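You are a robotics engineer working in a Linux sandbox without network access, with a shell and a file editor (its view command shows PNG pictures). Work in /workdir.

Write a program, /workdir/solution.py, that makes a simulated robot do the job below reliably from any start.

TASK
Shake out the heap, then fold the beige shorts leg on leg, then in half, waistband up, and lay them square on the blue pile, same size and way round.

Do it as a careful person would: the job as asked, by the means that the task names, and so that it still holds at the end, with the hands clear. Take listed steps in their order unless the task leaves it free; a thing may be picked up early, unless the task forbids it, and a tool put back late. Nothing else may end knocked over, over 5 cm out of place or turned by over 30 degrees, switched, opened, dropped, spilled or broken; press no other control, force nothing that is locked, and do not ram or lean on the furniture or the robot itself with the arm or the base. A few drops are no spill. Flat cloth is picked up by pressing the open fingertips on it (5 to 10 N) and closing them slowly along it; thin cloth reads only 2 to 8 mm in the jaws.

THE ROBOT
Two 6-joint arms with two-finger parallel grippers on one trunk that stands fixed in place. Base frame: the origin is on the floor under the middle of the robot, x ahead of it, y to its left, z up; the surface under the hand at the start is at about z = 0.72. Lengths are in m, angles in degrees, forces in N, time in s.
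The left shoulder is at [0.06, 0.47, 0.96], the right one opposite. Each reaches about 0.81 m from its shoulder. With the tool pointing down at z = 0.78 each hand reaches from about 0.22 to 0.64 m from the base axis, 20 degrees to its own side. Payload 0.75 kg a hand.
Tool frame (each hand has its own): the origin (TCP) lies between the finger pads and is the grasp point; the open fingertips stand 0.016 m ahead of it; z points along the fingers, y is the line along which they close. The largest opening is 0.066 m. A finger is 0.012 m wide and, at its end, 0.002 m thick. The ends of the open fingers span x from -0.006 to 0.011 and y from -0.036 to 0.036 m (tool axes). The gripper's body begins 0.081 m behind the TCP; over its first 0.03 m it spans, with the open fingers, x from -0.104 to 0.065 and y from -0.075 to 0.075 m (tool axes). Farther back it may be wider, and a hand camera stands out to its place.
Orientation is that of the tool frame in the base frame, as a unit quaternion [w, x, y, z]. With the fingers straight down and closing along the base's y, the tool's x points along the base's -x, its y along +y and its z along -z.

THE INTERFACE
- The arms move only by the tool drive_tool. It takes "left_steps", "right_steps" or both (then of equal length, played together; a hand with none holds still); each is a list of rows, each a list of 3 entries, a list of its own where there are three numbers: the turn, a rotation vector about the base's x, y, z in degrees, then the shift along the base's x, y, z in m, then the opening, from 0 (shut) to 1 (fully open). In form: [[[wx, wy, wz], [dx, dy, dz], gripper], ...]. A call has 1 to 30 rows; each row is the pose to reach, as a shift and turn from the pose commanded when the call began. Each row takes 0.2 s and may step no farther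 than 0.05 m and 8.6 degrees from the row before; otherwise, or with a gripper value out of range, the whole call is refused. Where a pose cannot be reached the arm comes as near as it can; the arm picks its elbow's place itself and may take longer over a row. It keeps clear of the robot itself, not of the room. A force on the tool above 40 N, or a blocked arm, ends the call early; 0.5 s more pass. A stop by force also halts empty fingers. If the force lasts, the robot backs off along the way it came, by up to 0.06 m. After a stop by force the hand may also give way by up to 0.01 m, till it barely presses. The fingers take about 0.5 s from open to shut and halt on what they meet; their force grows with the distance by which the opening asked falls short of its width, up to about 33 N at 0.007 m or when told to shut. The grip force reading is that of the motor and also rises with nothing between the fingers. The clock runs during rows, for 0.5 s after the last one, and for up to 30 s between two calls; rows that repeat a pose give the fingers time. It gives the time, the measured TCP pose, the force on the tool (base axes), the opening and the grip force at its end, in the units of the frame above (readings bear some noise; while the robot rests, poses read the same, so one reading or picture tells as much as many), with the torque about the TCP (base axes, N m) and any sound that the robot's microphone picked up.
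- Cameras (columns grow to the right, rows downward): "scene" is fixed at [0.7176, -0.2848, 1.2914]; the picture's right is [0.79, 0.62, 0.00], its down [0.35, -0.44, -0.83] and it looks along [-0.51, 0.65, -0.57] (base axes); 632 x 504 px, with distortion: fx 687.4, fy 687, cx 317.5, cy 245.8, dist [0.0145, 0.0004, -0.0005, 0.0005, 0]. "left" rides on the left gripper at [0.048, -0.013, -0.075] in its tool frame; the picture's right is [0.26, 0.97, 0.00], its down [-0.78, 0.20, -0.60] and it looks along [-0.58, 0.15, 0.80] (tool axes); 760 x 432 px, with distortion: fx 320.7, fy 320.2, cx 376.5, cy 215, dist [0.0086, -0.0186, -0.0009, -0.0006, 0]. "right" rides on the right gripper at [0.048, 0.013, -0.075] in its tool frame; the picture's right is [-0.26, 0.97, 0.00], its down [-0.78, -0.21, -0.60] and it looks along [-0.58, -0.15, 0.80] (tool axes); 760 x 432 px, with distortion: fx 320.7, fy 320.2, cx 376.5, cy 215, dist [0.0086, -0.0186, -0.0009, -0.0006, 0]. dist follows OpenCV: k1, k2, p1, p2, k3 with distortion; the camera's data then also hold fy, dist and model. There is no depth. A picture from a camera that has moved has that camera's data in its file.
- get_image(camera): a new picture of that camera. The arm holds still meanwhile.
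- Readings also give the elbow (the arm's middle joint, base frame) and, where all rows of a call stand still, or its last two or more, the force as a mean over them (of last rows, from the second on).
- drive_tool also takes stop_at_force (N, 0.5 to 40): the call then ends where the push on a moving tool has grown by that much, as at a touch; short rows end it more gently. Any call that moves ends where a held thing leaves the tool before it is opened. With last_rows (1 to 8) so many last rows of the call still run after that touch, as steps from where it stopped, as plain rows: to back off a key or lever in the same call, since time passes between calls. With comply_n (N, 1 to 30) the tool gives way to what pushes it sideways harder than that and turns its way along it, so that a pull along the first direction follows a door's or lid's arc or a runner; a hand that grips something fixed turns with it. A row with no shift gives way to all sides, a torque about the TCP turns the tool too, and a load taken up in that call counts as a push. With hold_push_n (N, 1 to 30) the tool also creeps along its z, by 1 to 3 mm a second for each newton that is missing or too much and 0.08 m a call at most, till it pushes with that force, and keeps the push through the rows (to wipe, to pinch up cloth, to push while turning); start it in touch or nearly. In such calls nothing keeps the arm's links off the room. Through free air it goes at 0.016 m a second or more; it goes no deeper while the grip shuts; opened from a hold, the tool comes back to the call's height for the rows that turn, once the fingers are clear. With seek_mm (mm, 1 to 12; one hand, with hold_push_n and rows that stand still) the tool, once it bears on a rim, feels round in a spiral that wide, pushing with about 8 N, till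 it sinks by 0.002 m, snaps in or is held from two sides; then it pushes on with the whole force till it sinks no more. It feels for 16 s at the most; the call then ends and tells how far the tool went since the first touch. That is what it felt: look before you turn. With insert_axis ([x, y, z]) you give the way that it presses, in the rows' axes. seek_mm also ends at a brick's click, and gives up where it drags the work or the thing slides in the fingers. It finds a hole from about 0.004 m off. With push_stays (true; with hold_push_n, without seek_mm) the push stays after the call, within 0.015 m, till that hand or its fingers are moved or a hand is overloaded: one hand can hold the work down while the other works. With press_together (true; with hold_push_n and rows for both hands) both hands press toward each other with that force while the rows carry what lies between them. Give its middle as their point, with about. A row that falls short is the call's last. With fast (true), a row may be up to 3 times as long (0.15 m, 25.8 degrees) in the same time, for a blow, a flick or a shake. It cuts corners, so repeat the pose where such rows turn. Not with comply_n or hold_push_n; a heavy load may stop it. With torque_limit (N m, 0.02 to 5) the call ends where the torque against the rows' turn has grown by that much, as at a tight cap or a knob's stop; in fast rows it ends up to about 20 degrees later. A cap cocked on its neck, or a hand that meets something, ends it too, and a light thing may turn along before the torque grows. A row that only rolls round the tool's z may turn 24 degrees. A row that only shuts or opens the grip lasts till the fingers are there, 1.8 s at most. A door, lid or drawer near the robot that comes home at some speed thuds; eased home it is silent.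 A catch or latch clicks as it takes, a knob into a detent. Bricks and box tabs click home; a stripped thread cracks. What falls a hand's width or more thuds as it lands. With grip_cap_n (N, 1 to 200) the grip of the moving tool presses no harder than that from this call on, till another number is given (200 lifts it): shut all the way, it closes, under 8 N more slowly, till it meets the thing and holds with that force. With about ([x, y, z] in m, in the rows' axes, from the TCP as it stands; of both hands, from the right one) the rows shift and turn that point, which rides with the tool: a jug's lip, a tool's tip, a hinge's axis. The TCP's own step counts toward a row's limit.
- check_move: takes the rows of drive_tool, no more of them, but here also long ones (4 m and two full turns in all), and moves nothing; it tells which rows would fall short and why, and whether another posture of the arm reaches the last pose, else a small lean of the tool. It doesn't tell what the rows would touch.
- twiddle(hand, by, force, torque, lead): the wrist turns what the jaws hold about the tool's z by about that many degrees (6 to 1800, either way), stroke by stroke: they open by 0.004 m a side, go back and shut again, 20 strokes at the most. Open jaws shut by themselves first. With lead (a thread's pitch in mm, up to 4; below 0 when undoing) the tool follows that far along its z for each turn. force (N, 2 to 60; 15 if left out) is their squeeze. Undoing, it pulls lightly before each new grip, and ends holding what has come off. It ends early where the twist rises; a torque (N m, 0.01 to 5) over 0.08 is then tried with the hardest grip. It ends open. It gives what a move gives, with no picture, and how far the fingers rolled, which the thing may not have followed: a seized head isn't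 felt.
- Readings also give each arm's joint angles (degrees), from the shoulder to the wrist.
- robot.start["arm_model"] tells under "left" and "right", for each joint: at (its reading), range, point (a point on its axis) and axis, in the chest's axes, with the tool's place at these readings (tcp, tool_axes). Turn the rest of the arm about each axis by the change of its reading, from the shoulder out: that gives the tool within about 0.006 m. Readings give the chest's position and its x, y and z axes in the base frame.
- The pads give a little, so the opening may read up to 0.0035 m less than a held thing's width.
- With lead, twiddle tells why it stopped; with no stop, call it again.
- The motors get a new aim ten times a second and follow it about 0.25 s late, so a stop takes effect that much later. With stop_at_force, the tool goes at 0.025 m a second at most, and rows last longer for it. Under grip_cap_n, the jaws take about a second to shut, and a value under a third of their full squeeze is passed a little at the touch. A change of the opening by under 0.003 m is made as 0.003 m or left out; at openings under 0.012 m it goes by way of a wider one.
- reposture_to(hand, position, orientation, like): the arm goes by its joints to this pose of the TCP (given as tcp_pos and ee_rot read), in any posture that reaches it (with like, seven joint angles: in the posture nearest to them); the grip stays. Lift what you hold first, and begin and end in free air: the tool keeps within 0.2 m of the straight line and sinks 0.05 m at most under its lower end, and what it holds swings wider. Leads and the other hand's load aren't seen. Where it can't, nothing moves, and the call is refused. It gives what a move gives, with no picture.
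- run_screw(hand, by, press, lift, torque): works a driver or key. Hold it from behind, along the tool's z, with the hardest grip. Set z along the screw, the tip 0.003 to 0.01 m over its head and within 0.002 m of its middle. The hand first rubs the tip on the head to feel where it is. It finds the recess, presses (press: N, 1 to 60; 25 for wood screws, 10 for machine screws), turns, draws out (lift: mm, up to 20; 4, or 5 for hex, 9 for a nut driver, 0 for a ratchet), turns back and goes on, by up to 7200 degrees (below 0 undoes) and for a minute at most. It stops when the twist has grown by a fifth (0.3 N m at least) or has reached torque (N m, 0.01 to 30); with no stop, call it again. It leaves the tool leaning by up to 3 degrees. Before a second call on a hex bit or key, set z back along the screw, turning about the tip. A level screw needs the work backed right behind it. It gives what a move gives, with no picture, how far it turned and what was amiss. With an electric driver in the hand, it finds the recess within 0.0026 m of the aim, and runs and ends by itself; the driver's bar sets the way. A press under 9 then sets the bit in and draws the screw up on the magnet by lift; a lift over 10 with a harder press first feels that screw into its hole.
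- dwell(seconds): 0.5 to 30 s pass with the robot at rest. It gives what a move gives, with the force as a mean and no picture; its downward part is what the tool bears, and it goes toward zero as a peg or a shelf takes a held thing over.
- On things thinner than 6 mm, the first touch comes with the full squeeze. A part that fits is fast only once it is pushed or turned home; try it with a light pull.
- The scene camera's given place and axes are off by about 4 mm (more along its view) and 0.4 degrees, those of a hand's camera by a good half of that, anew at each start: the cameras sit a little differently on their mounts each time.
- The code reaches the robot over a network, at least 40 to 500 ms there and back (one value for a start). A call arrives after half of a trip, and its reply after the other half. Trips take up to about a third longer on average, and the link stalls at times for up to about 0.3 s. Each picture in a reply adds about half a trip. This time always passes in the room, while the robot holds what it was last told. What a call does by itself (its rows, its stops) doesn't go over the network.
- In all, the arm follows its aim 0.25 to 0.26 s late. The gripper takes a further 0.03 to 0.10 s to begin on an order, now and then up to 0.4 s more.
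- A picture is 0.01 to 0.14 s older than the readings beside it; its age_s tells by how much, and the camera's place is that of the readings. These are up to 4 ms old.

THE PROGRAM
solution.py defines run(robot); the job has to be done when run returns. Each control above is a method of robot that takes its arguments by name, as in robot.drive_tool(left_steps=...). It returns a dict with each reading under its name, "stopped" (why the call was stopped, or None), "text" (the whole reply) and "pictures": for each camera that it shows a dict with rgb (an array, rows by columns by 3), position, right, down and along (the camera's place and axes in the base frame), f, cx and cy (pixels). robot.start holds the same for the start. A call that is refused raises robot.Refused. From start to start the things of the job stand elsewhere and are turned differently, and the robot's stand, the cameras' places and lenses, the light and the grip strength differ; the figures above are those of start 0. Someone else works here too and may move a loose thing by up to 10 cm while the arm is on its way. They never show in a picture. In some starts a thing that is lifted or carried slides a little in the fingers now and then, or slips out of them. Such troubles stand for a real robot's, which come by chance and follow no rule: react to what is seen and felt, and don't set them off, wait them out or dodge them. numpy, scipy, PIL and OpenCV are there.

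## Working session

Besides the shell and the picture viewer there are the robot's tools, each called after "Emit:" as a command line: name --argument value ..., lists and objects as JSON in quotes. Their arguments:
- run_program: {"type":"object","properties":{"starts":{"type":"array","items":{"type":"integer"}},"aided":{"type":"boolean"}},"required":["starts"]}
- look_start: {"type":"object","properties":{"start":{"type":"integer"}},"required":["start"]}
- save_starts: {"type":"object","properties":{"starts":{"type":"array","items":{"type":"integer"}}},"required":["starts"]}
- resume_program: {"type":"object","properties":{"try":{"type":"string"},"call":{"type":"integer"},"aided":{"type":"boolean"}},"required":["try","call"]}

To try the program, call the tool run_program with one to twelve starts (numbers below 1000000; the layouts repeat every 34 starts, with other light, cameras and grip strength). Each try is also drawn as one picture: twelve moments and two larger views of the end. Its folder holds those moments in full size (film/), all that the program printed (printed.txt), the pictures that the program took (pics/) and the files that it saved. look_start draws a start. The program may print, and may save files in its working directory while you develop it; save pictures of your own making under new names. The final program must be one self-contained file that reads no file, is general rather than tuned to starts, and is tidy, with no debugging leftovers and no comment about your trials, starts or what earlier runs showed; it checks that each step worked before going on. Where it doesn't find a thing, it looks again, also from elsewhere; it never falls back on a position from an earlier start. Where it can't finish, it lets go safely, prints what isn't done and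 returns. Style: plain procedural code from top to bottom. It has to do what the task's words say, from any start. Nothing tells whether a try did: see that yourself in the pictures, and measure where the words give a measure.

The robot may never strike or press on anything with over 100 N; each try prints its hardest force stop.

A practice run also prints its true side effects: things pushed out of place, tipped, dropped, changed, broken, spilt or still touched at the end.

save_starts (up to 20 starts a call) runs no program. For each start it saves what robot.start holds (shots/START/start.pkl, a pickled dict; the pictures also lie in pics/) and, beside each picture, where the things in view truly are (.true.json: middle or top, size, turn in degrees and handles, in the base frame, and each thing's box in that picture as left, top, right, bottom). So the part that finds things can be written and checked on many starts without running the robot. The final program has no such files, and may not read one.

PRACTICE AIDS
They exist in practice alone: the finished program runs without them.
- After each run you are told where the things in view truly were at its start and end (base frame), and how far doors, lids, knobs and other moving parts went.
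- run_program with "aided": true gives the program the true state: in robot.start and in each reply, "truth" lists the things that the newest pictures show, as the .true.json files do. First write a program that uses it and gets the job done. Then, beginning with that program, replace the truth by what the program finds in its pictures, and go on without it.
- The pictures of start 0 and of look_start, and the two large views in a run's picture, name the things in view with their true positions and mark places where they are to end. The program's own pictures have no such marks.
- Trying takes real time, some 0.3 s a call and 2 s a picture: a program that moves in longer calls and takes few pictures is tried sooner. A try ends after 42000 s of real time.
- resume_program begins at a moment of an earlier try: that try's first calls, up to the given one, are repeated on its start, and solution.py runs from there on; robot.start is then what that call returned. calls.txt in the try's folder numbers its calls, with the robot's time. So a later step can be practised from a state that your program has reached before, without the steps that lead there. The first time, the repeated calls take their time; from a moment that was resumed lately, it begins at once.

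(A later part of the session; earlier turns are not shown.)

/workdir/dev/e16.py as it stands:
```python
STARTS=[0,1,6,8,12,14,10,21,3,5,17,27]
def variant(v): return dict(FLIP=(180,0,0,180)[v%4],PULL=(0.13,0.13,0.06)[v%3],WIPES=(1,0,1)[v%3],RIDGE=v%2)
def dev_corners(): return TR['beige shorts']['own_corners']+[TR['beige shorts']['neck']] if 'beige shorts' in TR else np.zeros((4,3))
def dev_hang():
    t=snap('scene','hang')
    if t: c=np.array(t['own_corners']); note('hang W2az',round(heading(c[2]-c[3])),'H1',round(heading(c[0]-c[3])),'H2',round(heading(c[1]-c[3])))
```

View /workdir/tmp/a.png

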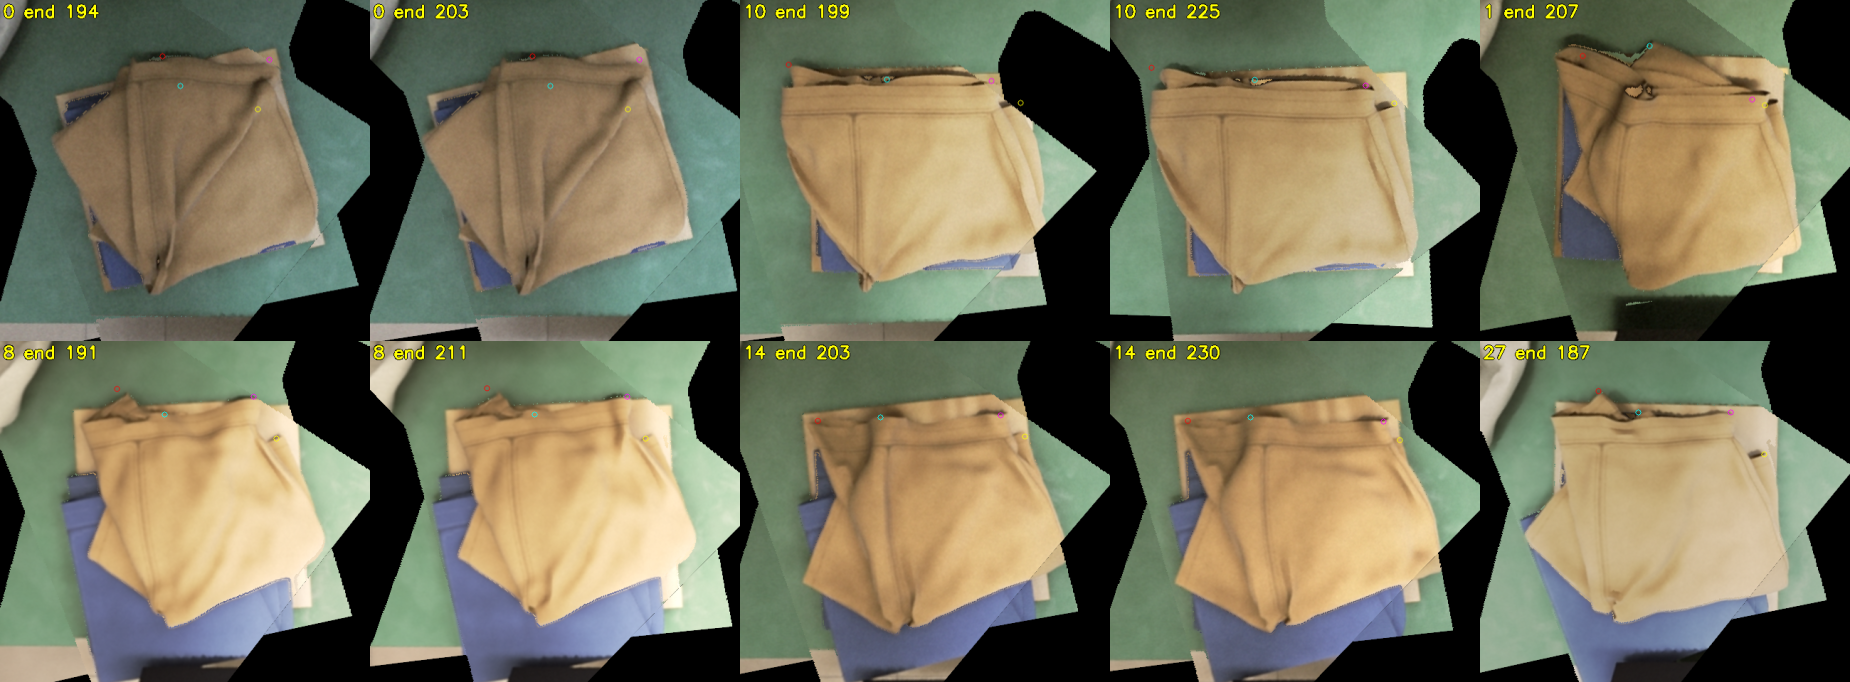

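```bash
cd /workdir/dev; wc -l a_arm.py b_see.py c_find.py d_job.py devlib.py e16.py; cat a_arm.py
```

```text
  234 a_arm.py
  270 b_see.py
  158 c_find.py
  629 d_job.py
   36 devlib.py
    6 e16.py
 1333 total
import re

import cv2
import numpy as np
from scipy.optimize import least_squares
from scipy.spatial.transform import Rotation as Rot

HANDS = ('left', 'right')
SIDE = {'left': 1, 'right': -1}
OTHER = {'left': 'right', 'right': 'left'}
SHOULDER = {h: np.array([0.06, 0.47 * SIDE[h], 0.96]) for h in HANDS}
UPPER_ARM, FOREARM, HAND, ELBOW_OFFSET = 0.3059, 0.30, 0.20, 11.3
TIP_DEPTH, GRIP_DEPTH, HALF_OPENING = 0.016, 0.012, 0.033
DOWN = Rot.from_quat([0, 1, 0, 0])
TABLE = 0.72
BOARD_THICKNESS, PILE_HEIGHT, CLUTTER_HEIGHT = 0.008, 0.04, 0.09
UP = np.array([0.0, 0.0, 1.0])
CELL, MAP_ORIGIN, MAP_SHAPE = 0.002, np.array([0.08, -0.7]), (880, 480)
GREEN, TAN, BLUE, GREY_BLUE, HIDDEN = 1, 2, 3, 4, 5
OPEN_FINGERS = (((0, 135), (280, 113), (280, 150), (135, 432), (0, 432)),
                ((473, 195), (488, 167), (700, 275), (760, 290), (760, 432), (524, 432)))
SHUT_FINGERS = (((700, 432), (696, 305), (540, 246), (481, 212), (380, 146), (253, 190), (177, 172), (115, 250), (105, 432)),)
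SURVEY_POSES = ((0.35, 0.4, 1.12, 15, -80), (0.32, 0.22, 1.15, 5, 0), (0.35, 0.42, 1.12, 15, 80),
                (0.42, 0.48, 1.15, 30, 165), (0.42, 0.15, 1.13, 38, 165))
SWING, NEAREST, FARTHEST = 40, 0.255, 0.695
PUSH, SQUEEZE = 9, 14
BITE, STACK_BITE, SWEEP = 0.04, 0.045, 0.025
INSET, SKID, SLACK, WIDEST_GAP = 0.018, 0.005, 0.02, 0.032
WAIST_SPAN, STROKE, LIFT = 0.365, 0.3, 0.022
RISE, LEG, BEND = 0.278, 0.2, 0.004
DOUBLED = np.array([(-RISE, 0), (0, 0), (LEG, 0.04), (LEG, 0.305), (0, 0.28), (-RISE, 0.19)])
LAY = ((0.38, 1.09, 0.06), (0.37, 1.04, 0.025), (0.32, 0.98, 0.045), (0.14, 0.795, 0.045), (0, TABLE + 0.028, 0.04))
WRISTS = ((100, -30), (160, -50), (20, -10))
TOW_GRIPS = ((112, 180), (-125, 180), (-55, -90))

S = {}


# ---------------------------------------------------------------- geometry

def wrap(angle):
    return (angle + 180) % 360 - 180


def heading(v):
    return np.degrees(np.arctan2(v[1], v[0]))


def towards(angle):
    return np.array([np.cos(np.radians(angle)), np.sin(np.radians(angle))])


def unit(v):
    return np.asarray(v, float) / (np.linalg.norm(v, axis=-1, keepdims=True) + 1e-12)


def at(xy, z):
    return np.array([xy[0], xy[1], z], float)


def within(place, points):
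    """Points given along and to the left of a place (x, y, heading), in the base frame."""
    return place[:2] + np.asarray(points) @ np.array([towards(place[2]), towards(place[2] + 90)])


def seen_from(place, points):
    """Points of the base frame, along and to the left of a place."""
    return (np.asarray(points) - place[:2]) @ np.array([towards(place[2]), towards(place[2] + 90)]).T


def turn_z(angle):
    return Rot.from_euler('z', angle, degrees=True)


def orient(yaw, lean=0, lean_to=0):
    """Tool pointing down, its -x along yaw, then tipped so that it points towards lean_to."""
    return Rot.from_rotvec(np.radians(lean) * at(towards(lean_to - 90), 0)) * turn_z(yaw) * DOWN


def azimuth(h, p):
    return heading(np.asarray(p)[:2] - SHOULDER[h][:2])


def distance(h, p):
    return np.linalg.norm(np.asarray(p)[:2] - SHOULDER[h][:2])


def radial(h, p, lean=0, twist=0):
    """Tool leaning outward in the plane of the arm."""
    return orient(azimuth(h, p) + twist, lean, azimuth(h, p))


def forward(h, q):
    """Tool position and rotation matrix from pan, lift, elbow, roll, pitch and twist."""
    upper, fore, wrist = Rot.from_euler('ZYZ', [[q[0], q[1] + ELBOW_OFFSET, 0], [q[0], q[1] + q[2], 0], q[3:]],
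                                        degrees=True).as_matrix()
    tool = fore @ wrist
    return SHOULDER[h] + upper[:, 2] * UPPER_ARM + fore[:, 2] * FOREARM + tool[:, 2] * HAND, tool


def inverse(h, p, tool):
    """The joint angles of a pose, and the wrist's place as seen from the shoulder."""
    wrist = np.asarray(p) - HAND * tool.apply(UP) - SHOULDER[h]
    d = np.clip(np.linalg.norm(wrist), 0.1, 0.6)
    bend = 180 - np.degrees(np.arccos((UPPER_ARM ** 2 + FOREARM ** 2 - d * d) / (2 * UPPER_ARM * FOREARM)))
    lift = np.degrees(np.arctan2(np.hypot(*wrist[:2]), wrist[2])
                      - np.arccos((UPPER_ARM ** 2 + d * d - FOREARM ** 2) / (2 * UPPER_ARM * d)))
    fore = Rot.from_euler('ZY', [heading(wrist), lift + bend], degrees=True)
    roll, pitch, twist = (fore.inv() * tool).as_euler('ZYZ', degrees=True)
    if abs(roll) > 100:
        roll, pitch, twist = wrap(roll + 180), -pitch, wrap(twist + 180)
    return np.array([heading(wrist), lift - ELBOW_OFFSET, bend + ELBOW_OFFSET, roll, pitch, twist]), wrist


def reachable(h, p, tool, spare=0.0):
    """Whether the arm takes this pose with some room left in every joint."""
    q, wrist = inverse(h, p, tool)
    _, lift, _, roll, pitch, twist = q - S['fit'][h][6:]
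    out = np.hypot(*wrist[:2]) + spare
    return (0.13 < np.hypot(out, wrist[2]) < 0.592 and out > 0.08 and lift < 68
            and abs(roll) < 85 and -100 < pitch < 120 and abs(twist) < 168)


def reach_pose(h, tip, yaw, least_lean=0, swing=0):
    """Pose with the fingertips at tip and the least lean; tip gives way, upward or inward, if no lean reaches it."""
    tip = np.array(tip, float)
    twist = np.clip(yaw - azimuth(h, tip), -160, 160)
    if tip[0] < NEAREST and tip[2] < 0.88 and least_lean == 0:
        tool = orient(azimuth(h, tip) + twist, min(45, (NEAREST - tip[0]) / 0.0013), 180)
        return tip - GRIP_DEPTH * tool.apply(UP), tool
    for _ in range(70):
        for lean in range(least_lean, max(least_lean, int(np.interp(tip[2], (0.755, 0.85), (48, 90)))) + 1, 3):
            tool = orient(azimuth(h, tip) + twist, lean, azimuth(h, tip) + swing)
            p = tip - GRIP_DEPTH * tool.apply(UP)
            if reachable(h, p, tool, 0.012):
                return p, tool
        outward = towards(azimuth(h, tip)) * np.sign(distance(h, tip) - 0.4)
        tip += 0.008 * (UP if tip[2] < 0.8 and distance(h, tip) > 0.4 else at(-outward, 0))
    return p, tool


def with_errors(h, p, tool, sign):
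    """A pose as read turned into the true one (sign 1), or the other way round (sign -1)."""
    q = inverse(h, p, tool)[0]
    before, after = forward(h, q), forward(h, q + sign * S['fit'][h][6:])
    return [p + after[0] - before[0], Rot.from_matrix(after[1] @ before[1].T) * tool]


# ---------------------------------------------------------------- moving

def reading(h):
    w, x, y, z = S['reply'][h + '_ee_rot']
    return [np.array(S['reply'][h + '_tcp_pos']), Rot.from_quat([x, y, z, w])]


def measured(h):
    return with_errors(h, *reading(h), 1)


def fingertip(h):
    p, tool = measured(h)
    return p + GRIP_DEPTH * tool.apply(UP)


def between(h, a, b, s, by_joints):
    """Pose part way from a to b, either by the joints or straight with the tool turning along with the arm."""
    grip = a[2] + (b[2] - a[2]) * s
    if by_joints:
        ends = [inverse(h, *e[:2])[0] for e in (a, b)]
        p, axes = forward(h, ends[0] + (ends[1] - ends[0]) * s)
        return [p, Rot.from_matrix(axes), grip]
    ends = [(turn_z(-azimuth(h, e[0])) * e[1] * DOWN.inv()).as_euler('YXZ') for e in (a, b)]
    p = a[0] + (b[0] - a[0]) * s
    return [p, turn_z(azimuth(h, p)) * Rot.from_euler('YXZ', ends[0] + (ends[1] - ends[0]) * s) * DOWN, grip]


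def row_sizes(paths):
    return np.array([(np.linalg.norm(a[0] - b[0]), np.degrees((a[1] * b[1].inv()).magnitude()))
                     for rows in paths for a, b in zip(rows, rows[1:])])


def way(p=None, tool=None, grip=None, step=0.048, rows=1, by_joints=False):
    """A waypoint; what is left out stays as it is. step is the longest row, rows their least number."""
    return {'pose': [None if p is None else np.array(p, float), tool, grip], 'step': step, 'rows': rows,
            'by_joints': by_joints}


def plan(ways):
    """The poses to send for these waypoints, row by row, and the row at which each waypoint is reached."""
    path, arrivals = {h: [S['sent'][h][:2] + S[h][2:]] for h in ways}, []
    for points in zip(*ways.values()):
        goal, least = {}, 1
        for h, w in zip(ways, points):
            w['pose'] = pose = [old if new is None else new for old, new in zip(S[h], w['pose'])]
            least = max(least, w['rows'], int(np.ceil(np.linalg.norm(pose[0] - S[h][0]) / w['step'] - 1e-6)))
            S[h], goal[h] = list(pose), with_errors(h, *pose[:2], -1) + pose[2:]
        for count in range(least, least + 60):
            shares = np.arange(count + 1) / count
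            if not arrivals and any(w['by_joints'] for w in points):
                shares = np.r_[0, np.linspace(0.35 / count, 1, count + 1)]
            part = {h: [between(h, path[h][-1], goal[h], s, w['by_joints'] or count > least + 20) for s in shares]
                    for h, w in zip(ways, points)}
            if (row_sizes(part.values()) < [0.14, 24]).all():
                break
        for h in ways:
            path[h] += part[h][1:]
        arrivals.append(len(path[h]) - 1)
    return path, arrivals


def move(ways, hold=0, tries=3, **options):
    """Drives each hand through its waypoints, all in step; after a stop it goes on more slowly. False if it fell short."""
    path, arrivals = plan(ways)
    path = {h: rows + rows[-1:] * hold for h, rows in path.items()}
    fast = {'fast': True} if (row_sizes(path.values()) > [0.0498, 8.5]).any() else {}
    for first in range(0, arrivals[-1] + hold, 30):
        steps = {h + '_steps': [[np.degrees((r[1] * rows[first][1].inv()).as_rotvec()).round(4).tolist(),
                                 (r[0] - rows[first][0]).round(6).tolist(), float(np.clip(r[2], 0, 1))]
                                for r in rows[first + 1:first + 31]] for h, rows in path.items()}
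        reply = S['reply'] = S['robot'].drive_tool(**steps, **fast, **options)
        short = ' '.join(str(reply[key]) for key in reply if 'reach' in key)
        if reply['stopped'] or short:
            note('STOPPED', reply['stopped'], short, arrivals)  # DEV
            row = first + int((re.findall(r'row (\d+)', reply['stopped'] or short) + [1])[0])
            for h in ways:
                S[h], S['sent'][h] = measured(h) + path[h][row][2:], reading(h)
            done = int(np.searchsorted(arrivals[:-1], row)) + bool(short)
            if tries == 1 or done == len(arrivals):
                return False
            rest = {h: [dict(w, step=min(w['step'], 0.04)) for w in points[done:]] for h, points in ways.items()}
            return move(rest, hold, tries - 1, **options)
    S['sent'].update({h: rows[-1] for h, rows in path.items()})
    return True
```

```bash
cd /workdir/dev; sed -n 1,420p d_job.py
```

```text
# ---------------------------------------------------------------- looking

def picture(h):
    reply = S['robot'].get_image(camera=h)
    record(h, reply)  # DEV
    view = make_view(h, reply['pictures'][h])
    return settle(view) if 'board' in S['fit'] else view


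def rest_way(h):
    p = np.array([0.33, 0.42 * SIDE[h], 1.08])
    return way(p, radial(h, p, 15, 60 * SIDE[h]), 1, 0.12, by_joints=True)


def look_way(h, xy, height, swing=0):
    """Waypoint from which the hand's camera sees xy from above, between its fingers."""
    lean_to = azimuth(h, xy) + swing * SIDE[h]
    for lean in range(47, 100, 4):
        tool = orient(lean_to + 155 * SIDE[h], lean, lean_to)
        ray = tool.apply([-0.78, 0.13 * SIDE[h], 0.62])
        p = at(xy, TABLE) + ray * height / ray[2] - tool.apply([0.048, -0.013 * SIDE[h], -0.075])
        if reachable(h, p, tool, 0.025):
            return way(p, tool, 1, 0.12, by_joints=True)
    return look_way(h, xy, height, swing - 10) if swing > 0 else rest_way(h)


def look(targets, height, swings=(0,), parked=()):
    """Pictures from above of each hand's target."""
    views = []
    for swing in swings:
        ways = {h: [look_way(h, xy, height, swing)] for h, xy in targets.items()}
        move({**ways, **{h: [rest_way(h)] for h in parked}}, hold=1)
        views += [picture(h) for h in targets]
    return views


def watch(xy):
    """A picture of xy from the right hand, which stays high on its own side."""
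    wrist = at(SHOULDER['right'][:2] + 0.465 * towards(azimuth('right', xy) - 4), 1.29)
    tool = radial('right', wrist, 8 + np.degrees(np.arctan2(distance('right', xy) - 0.53, 0.52)), -162)
    if (tool * S['right'][1].inv()).magnitude() > np.radians(5):
        move({'right': [way(wrist + HAND * tool.apply(UP), tool, 1, 0.12, by_joints=True)]}, hold=1)
    return picture('right')


def survey():
    """Looks round, calibrates the cameras and finds table, pile, heap and clutter."""
    views = [make_view(h, start) for h, start in S['robot'].start['pictures'].items()]
    for rise in (0.0, 0.1):
        for x, y, z, lean, twist in SURVEY_POSES:
            move({h: [way([x, y * SIDE[h], z + rise], radial(h, [x, y * SIDE[h]], lean, twist * SIDE[h]), 1, 0.1)]
                  for h in HANDS}, hold=1)
            views += [picture(h) for h in HANDS]
        table = guess_table(views)
        if table is None:
            continue
        S['fit']['table'] = table
        calibrate(views, (0.15, 0.08, 0.04))
        pile = find_pile(views)
        if pile is None:
            continue
        S['fit']['board'] = guess_board(views, fit_box(pile))
        calibrate(views, (0.04, 0.02))
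        cloth, pile = find_cloth(views)[0], find_pile(views)
        if cloth is None or pile is None:
            continue
        S['pile'] = fit_box(pile)
        S['middle'], S['clutter'] = cells_of(cloth).mean(0), find_clutter(views, cloth)
        S['near'] = np.sort(box_corners(S['fit']['table'])[:, 0])[:2].mean()
        S['room'] = [cells_of(S['clutter'])[:, 1].max(initial=-0.35), box_corners(S['fit']['board'])[:, 1].min()]
        note('survey', S['near'], np.array(S['room']), S['pile'], S['fit']['left'][6:].round(1), S['fit']['right'][6:].round(1))  # DEV
        return True
    return False


# ---------------------------------------------------------------- handling cloth

def touch_point(xy, tool, level):
    """Where the TCP is when the fingertips touch the level at xy."""
    axes = tool.as_matrix()
    tip = TIP_DEPTH * axes[:, 2]
    return at(xy - tip[:2], level - tip[2] - min(0.011 * axes[2, 0], -0.006 * axes[2, 0]))


def clears_clutter(p, tool):
    """Whether the gripper's body keeps off what else stands on the table."""
    body = p + tool.apply([[x, side * y, -0.07] for x, y in ((0, 0), (0, 0.08), (-0.105, 0.04), (0.075, 0.04)) for side in (1, -1)])
    return not (sample(S['clutter'], body) & (body[:, 2] < TABLE + CLUTTER_HEIGHT)).any()


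def has_room(p, tool):
    """Whether the gripper's body keeps off the clutter and off the robot's own stand."""
    return (p - 0.07 * tool.apply(UP))[0] > NEAREST and clears_clutter(p, tool)


def pinch_tool(h, places, yaws, leeway=30, leans=range(-36, 46, 4)):
    """The most upright tool with level fingertips that reaches the places, its pads about along one of yaws."""
    choices = [(abs(off) * 20 / max(leeway, 1) + abs(lean) + 25 * rank, yaw + off, lean)
               for rank, yaw in enumerate(yaws) for off in range(-leeway, leeway + 1, 10) for lean in leans]
    for _, yaw, lean in sorted(choices):
        tool = orient(yaw, lean, yaw if abs(wrap(yaw - azimuth(h, places[0]))) < 90 else yaw + 180)
        touches = [touch_point(xy, tool, TABLE) for xy in places]
        if all(reachable(h, p - 0.01 * UP, tool, 0.012) and has_room(p, tool) for p in touches):
            return tool
    return None


def edge_bite(h, point, outward, yaws, depth=None, **limits):
    """A pinch over an edge: one finger pins the cloth, the other sweeps in from beside it."""
    start = point + outward * (HALF_OPENING - (depth or BITE))
    places = [start, start - outward * SWEEP]
    return places + [pinch_tool(h, places, yaws, **limits)]


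def corner_bite(h, corner, facing, **limits):
    """A pinch across the tip of a corner."""
    inward = unit(sum(corner['edges']))
    place = corner['point'] + inward * (0.018 + corner['blunt'])
    return [place, place + 0.003 * inward, pinch_tool(h, [place], [heading(inward) + facing], 50, **limits)]


def holds(hands):
    return all(0.0005 < S['reply'][h + '_width'] < 0.035 for h in hands)


def press(touch, force):
    """Sinks the fingertips of each hand onto its touch point till they push with this force."""
    for h in touch:
        S['sent'][h] = reading(h)
    move({h: [way(touch[h] + 0.004 * UP, rows=3)] for h in touch}, hold=5, hold_push_n=force, insert_axis=[0, 0, -1])
    report('press', touch)  # DEV
    for h in touch:
        S[h][0] = at(S[h][0], measured(h)[0][2] - 0.005)
        S['sent'][h] = with_errors(h, *S[h][:2], -1)


def wipe(h, start, end, tool):
    """Draws the cloth along the table with the shut fingertips."""
    touch = touch_point(start, tool, TABLE)
    move({h: [way(touch + 0.12 * UP, tool, 0.15, 0.11, by_joints=True), way(touch + 0.055 * UP), way(touch + 0.025 * UP)]})
    press({h: touch}, PUSH / 2)
    stop = S[h][0] + at(end - start, 0)
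    move({h: [way(stop, step=0.012), way(rows=2), way(stop + 0.06 * UP, rows=2)]})


def pinch(bites, cloth, level=TABLE, opening=1.0):
    """Presses the open fingertips down and closes them; a bite is where they land, where they meet, and the tool."""
    if any(tool is None for _, _, tool in bites.values()):
        note('no tool', {h: b[0].round(3) for h, b in bites.items()})  # DEV
        return False
    S['facing'].update({h: 90 * np.sign(tool.apply([-1, 0, 0])[1]) for h, (_, _, tool) in bites.items()})
    touch = {h: touch_point(start - SKID * towards(azimuth(h, start)), tool, level) for h, (start, _, tool) in bites.items()}
    ways = {}
    for h, (_, _, tool) in bites.items():
        back = -tool.apply(UP) if tool.apply([1, 0, 0])[2] < 0 else UP
        ways[h] = [way(touch[h] + 0.09 * back + 0.08 * UP, tool, 1, 0.11, by_joints=True), way(touch[h] + 0.09 * back)]
    if not move(ways):
        return False
    tag('hover')  # DEV
    for h in bites if level == TABLE else ():
        shift = cloth_shift(picture(h), cloth, bites[h][0], level)
        if shift is None:
            return False
        touch[h][:2] += shift
    move({h: [way(touch[h] + 0.055 * UP, grip=opening), way(touch[h] + 0.025 * UP)] for h in bites})
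    report('low', bites)  # DEV
    press(touch, PUSH)
    meet = {h: S[h][0] + at(end - start, 0) for h, (start, end, _) in bites.items()}
    move({h: [way(meet[h], grip=0.15, rows=5), way(meet[h] + 0.006 * UP, grip=0)] for h in bites}, hold=1, grip_cap_n=200)
    report('shut', bites)  # DEV
    move({h: [way(meet[h] + 0.012 * UP, grip=0), way(rows=2), way(meet[h] + 0.05 * UP, rows=2)] for h in bites},
         grip_cap_n=SQUEEZE)
    report('lift', bites)  # DEV
    if not holds(bites):
        release(bites)
        return False
    return True


def release(hands, away=np.zeros(2), rise=0.0):
    """Opens the fingers, and on leaving wipes what stood up between them down towards away."""
    ways = {}
    for h in hands:
        p, tool = S[h][:2]
        ways[h] = []
        for far, up, grip, rows in ((0.01, 0.002 + rise, 0.55, 3), (0.04, 0.01 + rise, 0.55, 3), (0.048, 0.05, 0.55, 2),
                                    (0.03, 0.13, 1, 2)):
            pose = p + at(far * away, up), tool
            if not (reachable(h, *pose) and clears_clutter(*pose)):
                pose = carry(h, pose[0] + GRIP_DEPTH * tool.apply(UP), tool_yaw(h), lean=30)['pose'][:2]
            ways[h].append(way(*pose, grip, rows=rows))
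    move(ways, grip_cap_n=200)


def carry(h, tip, yaw, step=0.048, lean=0):
    """Waypoint that brings the fingertips to tip, or as far above it as the clutter asks for."""
    for rise in np.arange(0, 0.1, 0.01):
        p, tool = reach_pose(h, tip + rise * UP, yaw, lean)
        if clears_clutter(p - 0.012 * UP, tool):
            break
    return way(p, tool, step=step)


def tool_yaw(h):
    """The yaw that the hand's tool would have if it stood upright, counted on from the arm's own heading."""
    _, _, z, w = (S[h][1] * DOWN.inv()).as_quat()
    return azimuth(h, S[h][0]) + wrap(2 * np.degrees(np.arctan2(z, w)) - azimuth(h, S[h][0]))


def dangle(xy, z, wrist, step):
    """Waypoint for the left hand while the shorts hang from it; wrist is its twist and its swing."""
    return way(*reach_pose('left', at(xy, z), azimuth('left', xy) + wrist[0], 42, wrist[1]), step=step, by_joints=True)


def shake(hands, times):
    move({h: [way(S[h][0] - 0.1 * k * UP, step=0.12) for _ in range(times) for k in (1, 0)] for h in hands}, hold=1)
    report('shake', hands)  # DEV
    return holds(hands)


def carry_between(span, stations):
    """Carries an edge between the hands; a station is its middle, its yaw, the row length and the tools' lean."""
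    move({h: [carry(h, middle + at(SIDE[h] * span / 2 * towards(yaw + 90), 0), yaw + S['facing'][h], step, lean)
              for middle, yaw, step, lean in stations] for h in HANDS})
    return holds(HANDS)


def fling(lane):
    """Shakes the shorts by their waistband, swings them out along the lane and draws them back to its start."""
    far = max((s for s in np.arange(0.2, 0.42, 0.01)
               if all(distance(h, within(lane, (s, SIDE[h] * WAIST_SPAN / 2))) < FARTHEST for h in HANDS)), default=0.2)
    track = [(far - STROKE, 1.31, 0.08, 57), (far, 1.27, STROKE / 2.9, 66), (far + 0.008, 1.265, 0.1, 66),
             (far + 0.008, 1.16, 0.12, 63), (far - 0.03, 1.06, 0.12, 54), (0.13, 0.86, 0.07, 27), (0.03, 0.77, 0.045, 0),
             (0, TABLE + 0.012, 0.03, 0)]
    stations = [(at(within(lane, (s, 0)), z), lane[2], step, lean) for s, z, step, lean in track]
    if not (carry_between(WAIST_SPAN - 0.05, [([0.36, lane[1], 1.0], 0, 0.06, 30)])
            and carry_between(WAIST_SPAN, stations[:1]) and shake(HANDS, 3)):
        return False
    snap('scene', 'spread'); note('fling', lane, float(far))  # DEV
    return carry_between(WAIST_SPAN, stations[1:])


def put_down():
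    """Lays whatever the hands still hold on the middle of the table, and lets go."""
    x, y = max(0.33, S['near'] + 0.12), np.clip(S['room'][0] + 0.22, 0.02, 0.14)
    if holds(HANDS):
        span = np.linalg.norm(fingertip('left') - fingertip('right'))
        carry_between(span, [([0.5, y, 1.2], 0, 0.07, 54), ([x, y, TABLE + 0.03], 0, 0.05, 33)])
    else:
        for h in HANDS:
            if holds([h]):
                tips = [0.45, y - 0.12 * SIDE[h], 1.25], [0.45, y, 0.95], [0.42, y + 0.1 * SIDE[h], TABLE + 0.05]
                move({OTHER[h]: [rest_way(OTHER[h])]})
                move({h: [carry(h, tip, -90 * SIDE[h], 0.07) for tip in tips]})
    held = [h for h in HANDS if holds([h])]
    if held:
        S['hints'], S['middle'] = [fingertip(held[-1])[:2]], np.array([x + 0.1, y])
        release(held)


# ---------------------------------------------------------------- shaking out

def take_first_corner():
    """The left hand pinches the corner of the heap that looks most like one of the waistband's."""
    for attempt in range(4):
        tag('heap')  # DEV
        cloth, bare = find_cloth(look({'left': S['middle']}, 0.42 + 0.04 * attempt, (0, SWING), ['right']))
        if cloth is None:
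            continue
        S['middle'] = cells_of(cloth).mean(0)
        corners = sorted(find_corners(cloth, bare), key=lambda corner: roundness(corner) + 60 * min(
            [np.linalg.norm(corner['point'] - hint) for hint in S['hints']], default=0))
        dev_corner(corners, (2, 3))  # DEV
        bites = [bite for bite in (corner_bite('left', corner, FLIP) for corner in corners[:3]) if bite[2] is not None]
        if bites and pinch({'left': bites[0]}, cloth, opening=0.72):
            return True
    return False


def far_corners(cloth, bare, goal):
    """The corners near goal that may end the waistband, whose other end the left hand holds."""
    held, found = fingertip('left'), []
    for corner in find_corners(cloth, bare):
        span, to_hand = np.linalg.norm(at(corner['point'], TABLE) - held), unit(held[:2] - corner['point'])
        if (0.26 < span < 0.38 and max(edge @ to_hand for edge in corner['edges']) > 0.3
                and np.linalg.norm(corner['point'] - goal) < 0.13 and roundness(corner) < 8):
            found.append(corner)
    dev_corner(sorted(found, key=roundness), (2, 3), find_corners(cloth, bare), held)  # DEV
    return sorted(found, key=roundness)


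def take_second_corner():
    """Shakes the shorts from the left hand, lays them out in a curve, and pinches the waistband's far corner."""
    goal = np.array([max(0.33, S['near'] + 0.14), np.clip(S['room'][0] + 0.11, 0.05, 0.08)])
    curve = (((-0.033, 0.295), 1.37, 0.1), ((-0.043, 0.32), 1.26, 0.08), ((0.06, 0.04), 1.09, 0.07),
             ((0.1, -0.072), 1.02, 0.06), ((0.2, -0.077), 0.95, 0.05), ((0.275, -0.07), 0.875, 0.04))
    peeling = (((0.285, 0.03), (-0.01, -0.075), 0.4), ((0.25, 0.16), (0.02, -0.11), 0.43), ((0.16, 0.26), (0.02, -0.11), 0.43))
    for wrist in WRISTS:
        wrist = wrist[0] - FLIP, wrist[1]
        here, twist = S['left'][0], -inverse('left', *S['left'][:2])[0][5]
        move({'left': [dangle(here[:2], here[2] + 0.1, (twist, 0), 0.05), dangle(goal + [0.055, 0.05], 1.41, wrist, 0.08)],
              'right': [way(), rest_way('right')]})
        if not shake(['left'], 2):
            return False
        dev_hang()  # DEV
        move({'left': [dangle(goal + offset, z, wrist, step) for offset, z, step in curve]})
        for offset, aim, height in peeling:
            move({'left': [dangle(goal + offset, 0.875, wrist, 0.04)]})
            S['hints'], S['middle'] = [fingertip('left')[:2]], goal + [0.1, 0.08]
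            if not holds(['left']):
                return False
            tag('fan%d' % (100 * offset[1]))  # DEV
            cloth, bare = find_cloth(look({'right': goal + aim}, height))
            for corner in far_corners(cloth, bare, goal)[:1] if cloth is not None else ():
                if pinch({'right': corner_bite('right', corner, 0, leans=range(24, 46, 4))}, cloth, opening=0.72):
                    S['facing'] = {'left': 270 - FLIP, 'right': 90}
                    return holds(HANDS)
        tag('x')  # DEV
        move({'right': [rest_way('right')]})
    return False


def lay_flat():
    """Flings the shorts out between the pile and the clutter, and lets go."""
    board = box_corners(S['fit']['board'])[2]
    lane = np.array([max(0.31, S['near'] + 0.08), min(board[1] - 0.225, np.clip(S['room'][0] + 0.24, 0.07, 0.13)), 5])
    laid = fling(lane)
    S['hints'], S['middle'] = [fingertip(h)[:2] + [-0.03, INSET * SIDE[h]] for h in HANDS], within(lane, (0.1, 0))
    if laid:
        release(HANDS, np.array([-0.9, 0.0]))
    return laid


def see_flat():
    """The shorts as they were laid out, the waistband's ends and how open they lie; None if they are not there."""
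    tag('flat')  # DEV
    cloth, bare = find_cloth(look({h: S['middle'] + [0.01, 0.16 * SIDE[h]] for h in HANDS}, 0.58))
    if cloth is None:
        return None
    left, right = S['hints'] = waist_ends(cloth, *S['hints'])
    shape = [(0.0, 0.18), (0.2, 0.24), (0.4, 0.24), (0.4, -0.24), (0.2, -0.24), (0.0, -0.18)]
    covered = 1 - bare[polygon_mask(within(np.r_[(left + right) / 2, heading(left - right) - 90], shape))].mean()
    note('flat', left, right, float(np.linalg.norm(left - right)), float(covered)); truth('flat')  # DEV
    return cloth, left, right, covered


def shake_out():
    """From the heap to shorts that lie open with their waistband towards the robot."""
    if not (take_first_corner() and take_second_corner() and lay_flat()):
        return None
    for least_waist, least_cover in ((0.37, 1.0), (0.355, 0.85), (0.34, 0.75), (0.34, 0.75)):
        flat = see_flat()
        if flat is None or flat[3] < 0.5:
            return None
        cloth, left, right, covered = flat
        if covered > least_cover and least_waist < np.linalg.norm(left - right) < 0.42:
            return cloth, left, right
        if S['reply']['time_s'] > 118: return cloth, left, right  # DEV
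        across = unit(left - right)
        bites = {h: edge_bite(h, end - SIDE[h] * across * INSET, towards(heading(across) + 90), [heading(-SIDE[h] * across)])
                 for h, end in zip(HANDS, (left, right))}
        if pinch(bites, cloth) and not lay_flat():
            return None
    return None


# ---------------------------------------------------------------- folding

def free_table():
    """How far each cell lies from the table's edge, the board and the clutter."""
    return depth_in(box_mask(S['fit']['table']) & ~S['clutter'] & ~box_mask(S['fit']['board']))


def clearance(room, place, corners):
    """The least room along the line through these corners of a place."""
    return sample(room, within(place, np.linspace(corners[:-1], corners[1:], 6))).min()


def doubled_place():
    """Where the doubled shorts are to lie so that both hands reach their fold line."""
    room = free_table()

    def cost(place):
        inner, outer, waist = within(place, [(0, 0), (0, 0.29), (BITE - RISE, 0)])
        margins = np.r_[clearance(room, place, [(0.06, -0.01), (-0.3, 0), (-0.29, 0.19), (0.02, 0.3)]),
                        outer[0] - NEAREST - 0.01, 0.68 - distance('right', outer), 0.73 - distance('right', waist),
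                        0.6 - distance('left', inner)]
        return np.exp(-margins / 0.02).sum() + abs(place[2] - 95) / 50

    return min((np.array([x, y, turn]) for x in np.arange(0.48, 0.62, 0.01) for y in np.arange(0.07, 0.36, 0.015)
                for turn in range(85, 126, 5)), key=cost)


def folded_place():
    """Where the corner between both folds is to lie so that the shorts trail from there square onto the pile."""
    room, goal, final = free_table(), box_corners(S['pile'])[1], S['pile'][4]

    def cost(place):
        length = np.linalg.norm(goal - place[:2])
        steer = 0.25 * (final - place[2]) / length
        astray = wrap(heading(goal - place[:2]) - (final + place[2]) / 2 - 138 - steer)
        far_left, far_right, near_right = within(place, [(LAY[0][0], -0.04), (LAY[0][0], -0.24), (0, -0.24)])
        margins = np.r_[clearance(room, place, [(0, 0), (0.34, 0), (0.34, -0.2), (0.26, -0.31), (0, -0.3)]),
                        near_right[0] - NEAREST, 0.8 - distance('left', far_left), 0.8 - distance('right', far_right)]
        return np.exp(-margins / 0.02).sum() + (steer / 25) ** 2 + (astray / 12) ** 2 + length

    return min((np.array([x, y, turn]) for x in np.arange(0.28, 0.52, 0.015) for y in np.arange(0.04, 0.46, 0.015)
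                for turn in range(-45, 11, 5)), key=cost)


def hang_and_lay(span, lane, direction, lean):
    """Lifts the line between the hands till both halves hang from it, then lays them down along the lane to its start."""
    tips = [fingertip(h)[:2] for h in HANDS]
    here = np.r_[np.mean(tips, 0), heading(tips[0] - tips[1]) - 90]
    S['facing'] = {h: tool_yaw(h) - here[2] for h in HANDS}
    turning = np.linspace(here, np.r_[within(lane, (-0.2 * direction, 0)), lane[2]], 4)
    if not (carry_between(span, [(at(here, 0.95), here[2], 0.05, 0)] + [(at(p, 1.17), p[2], 0.07, 0) for p in turning])
            and shake(HANDS, 2)):
```

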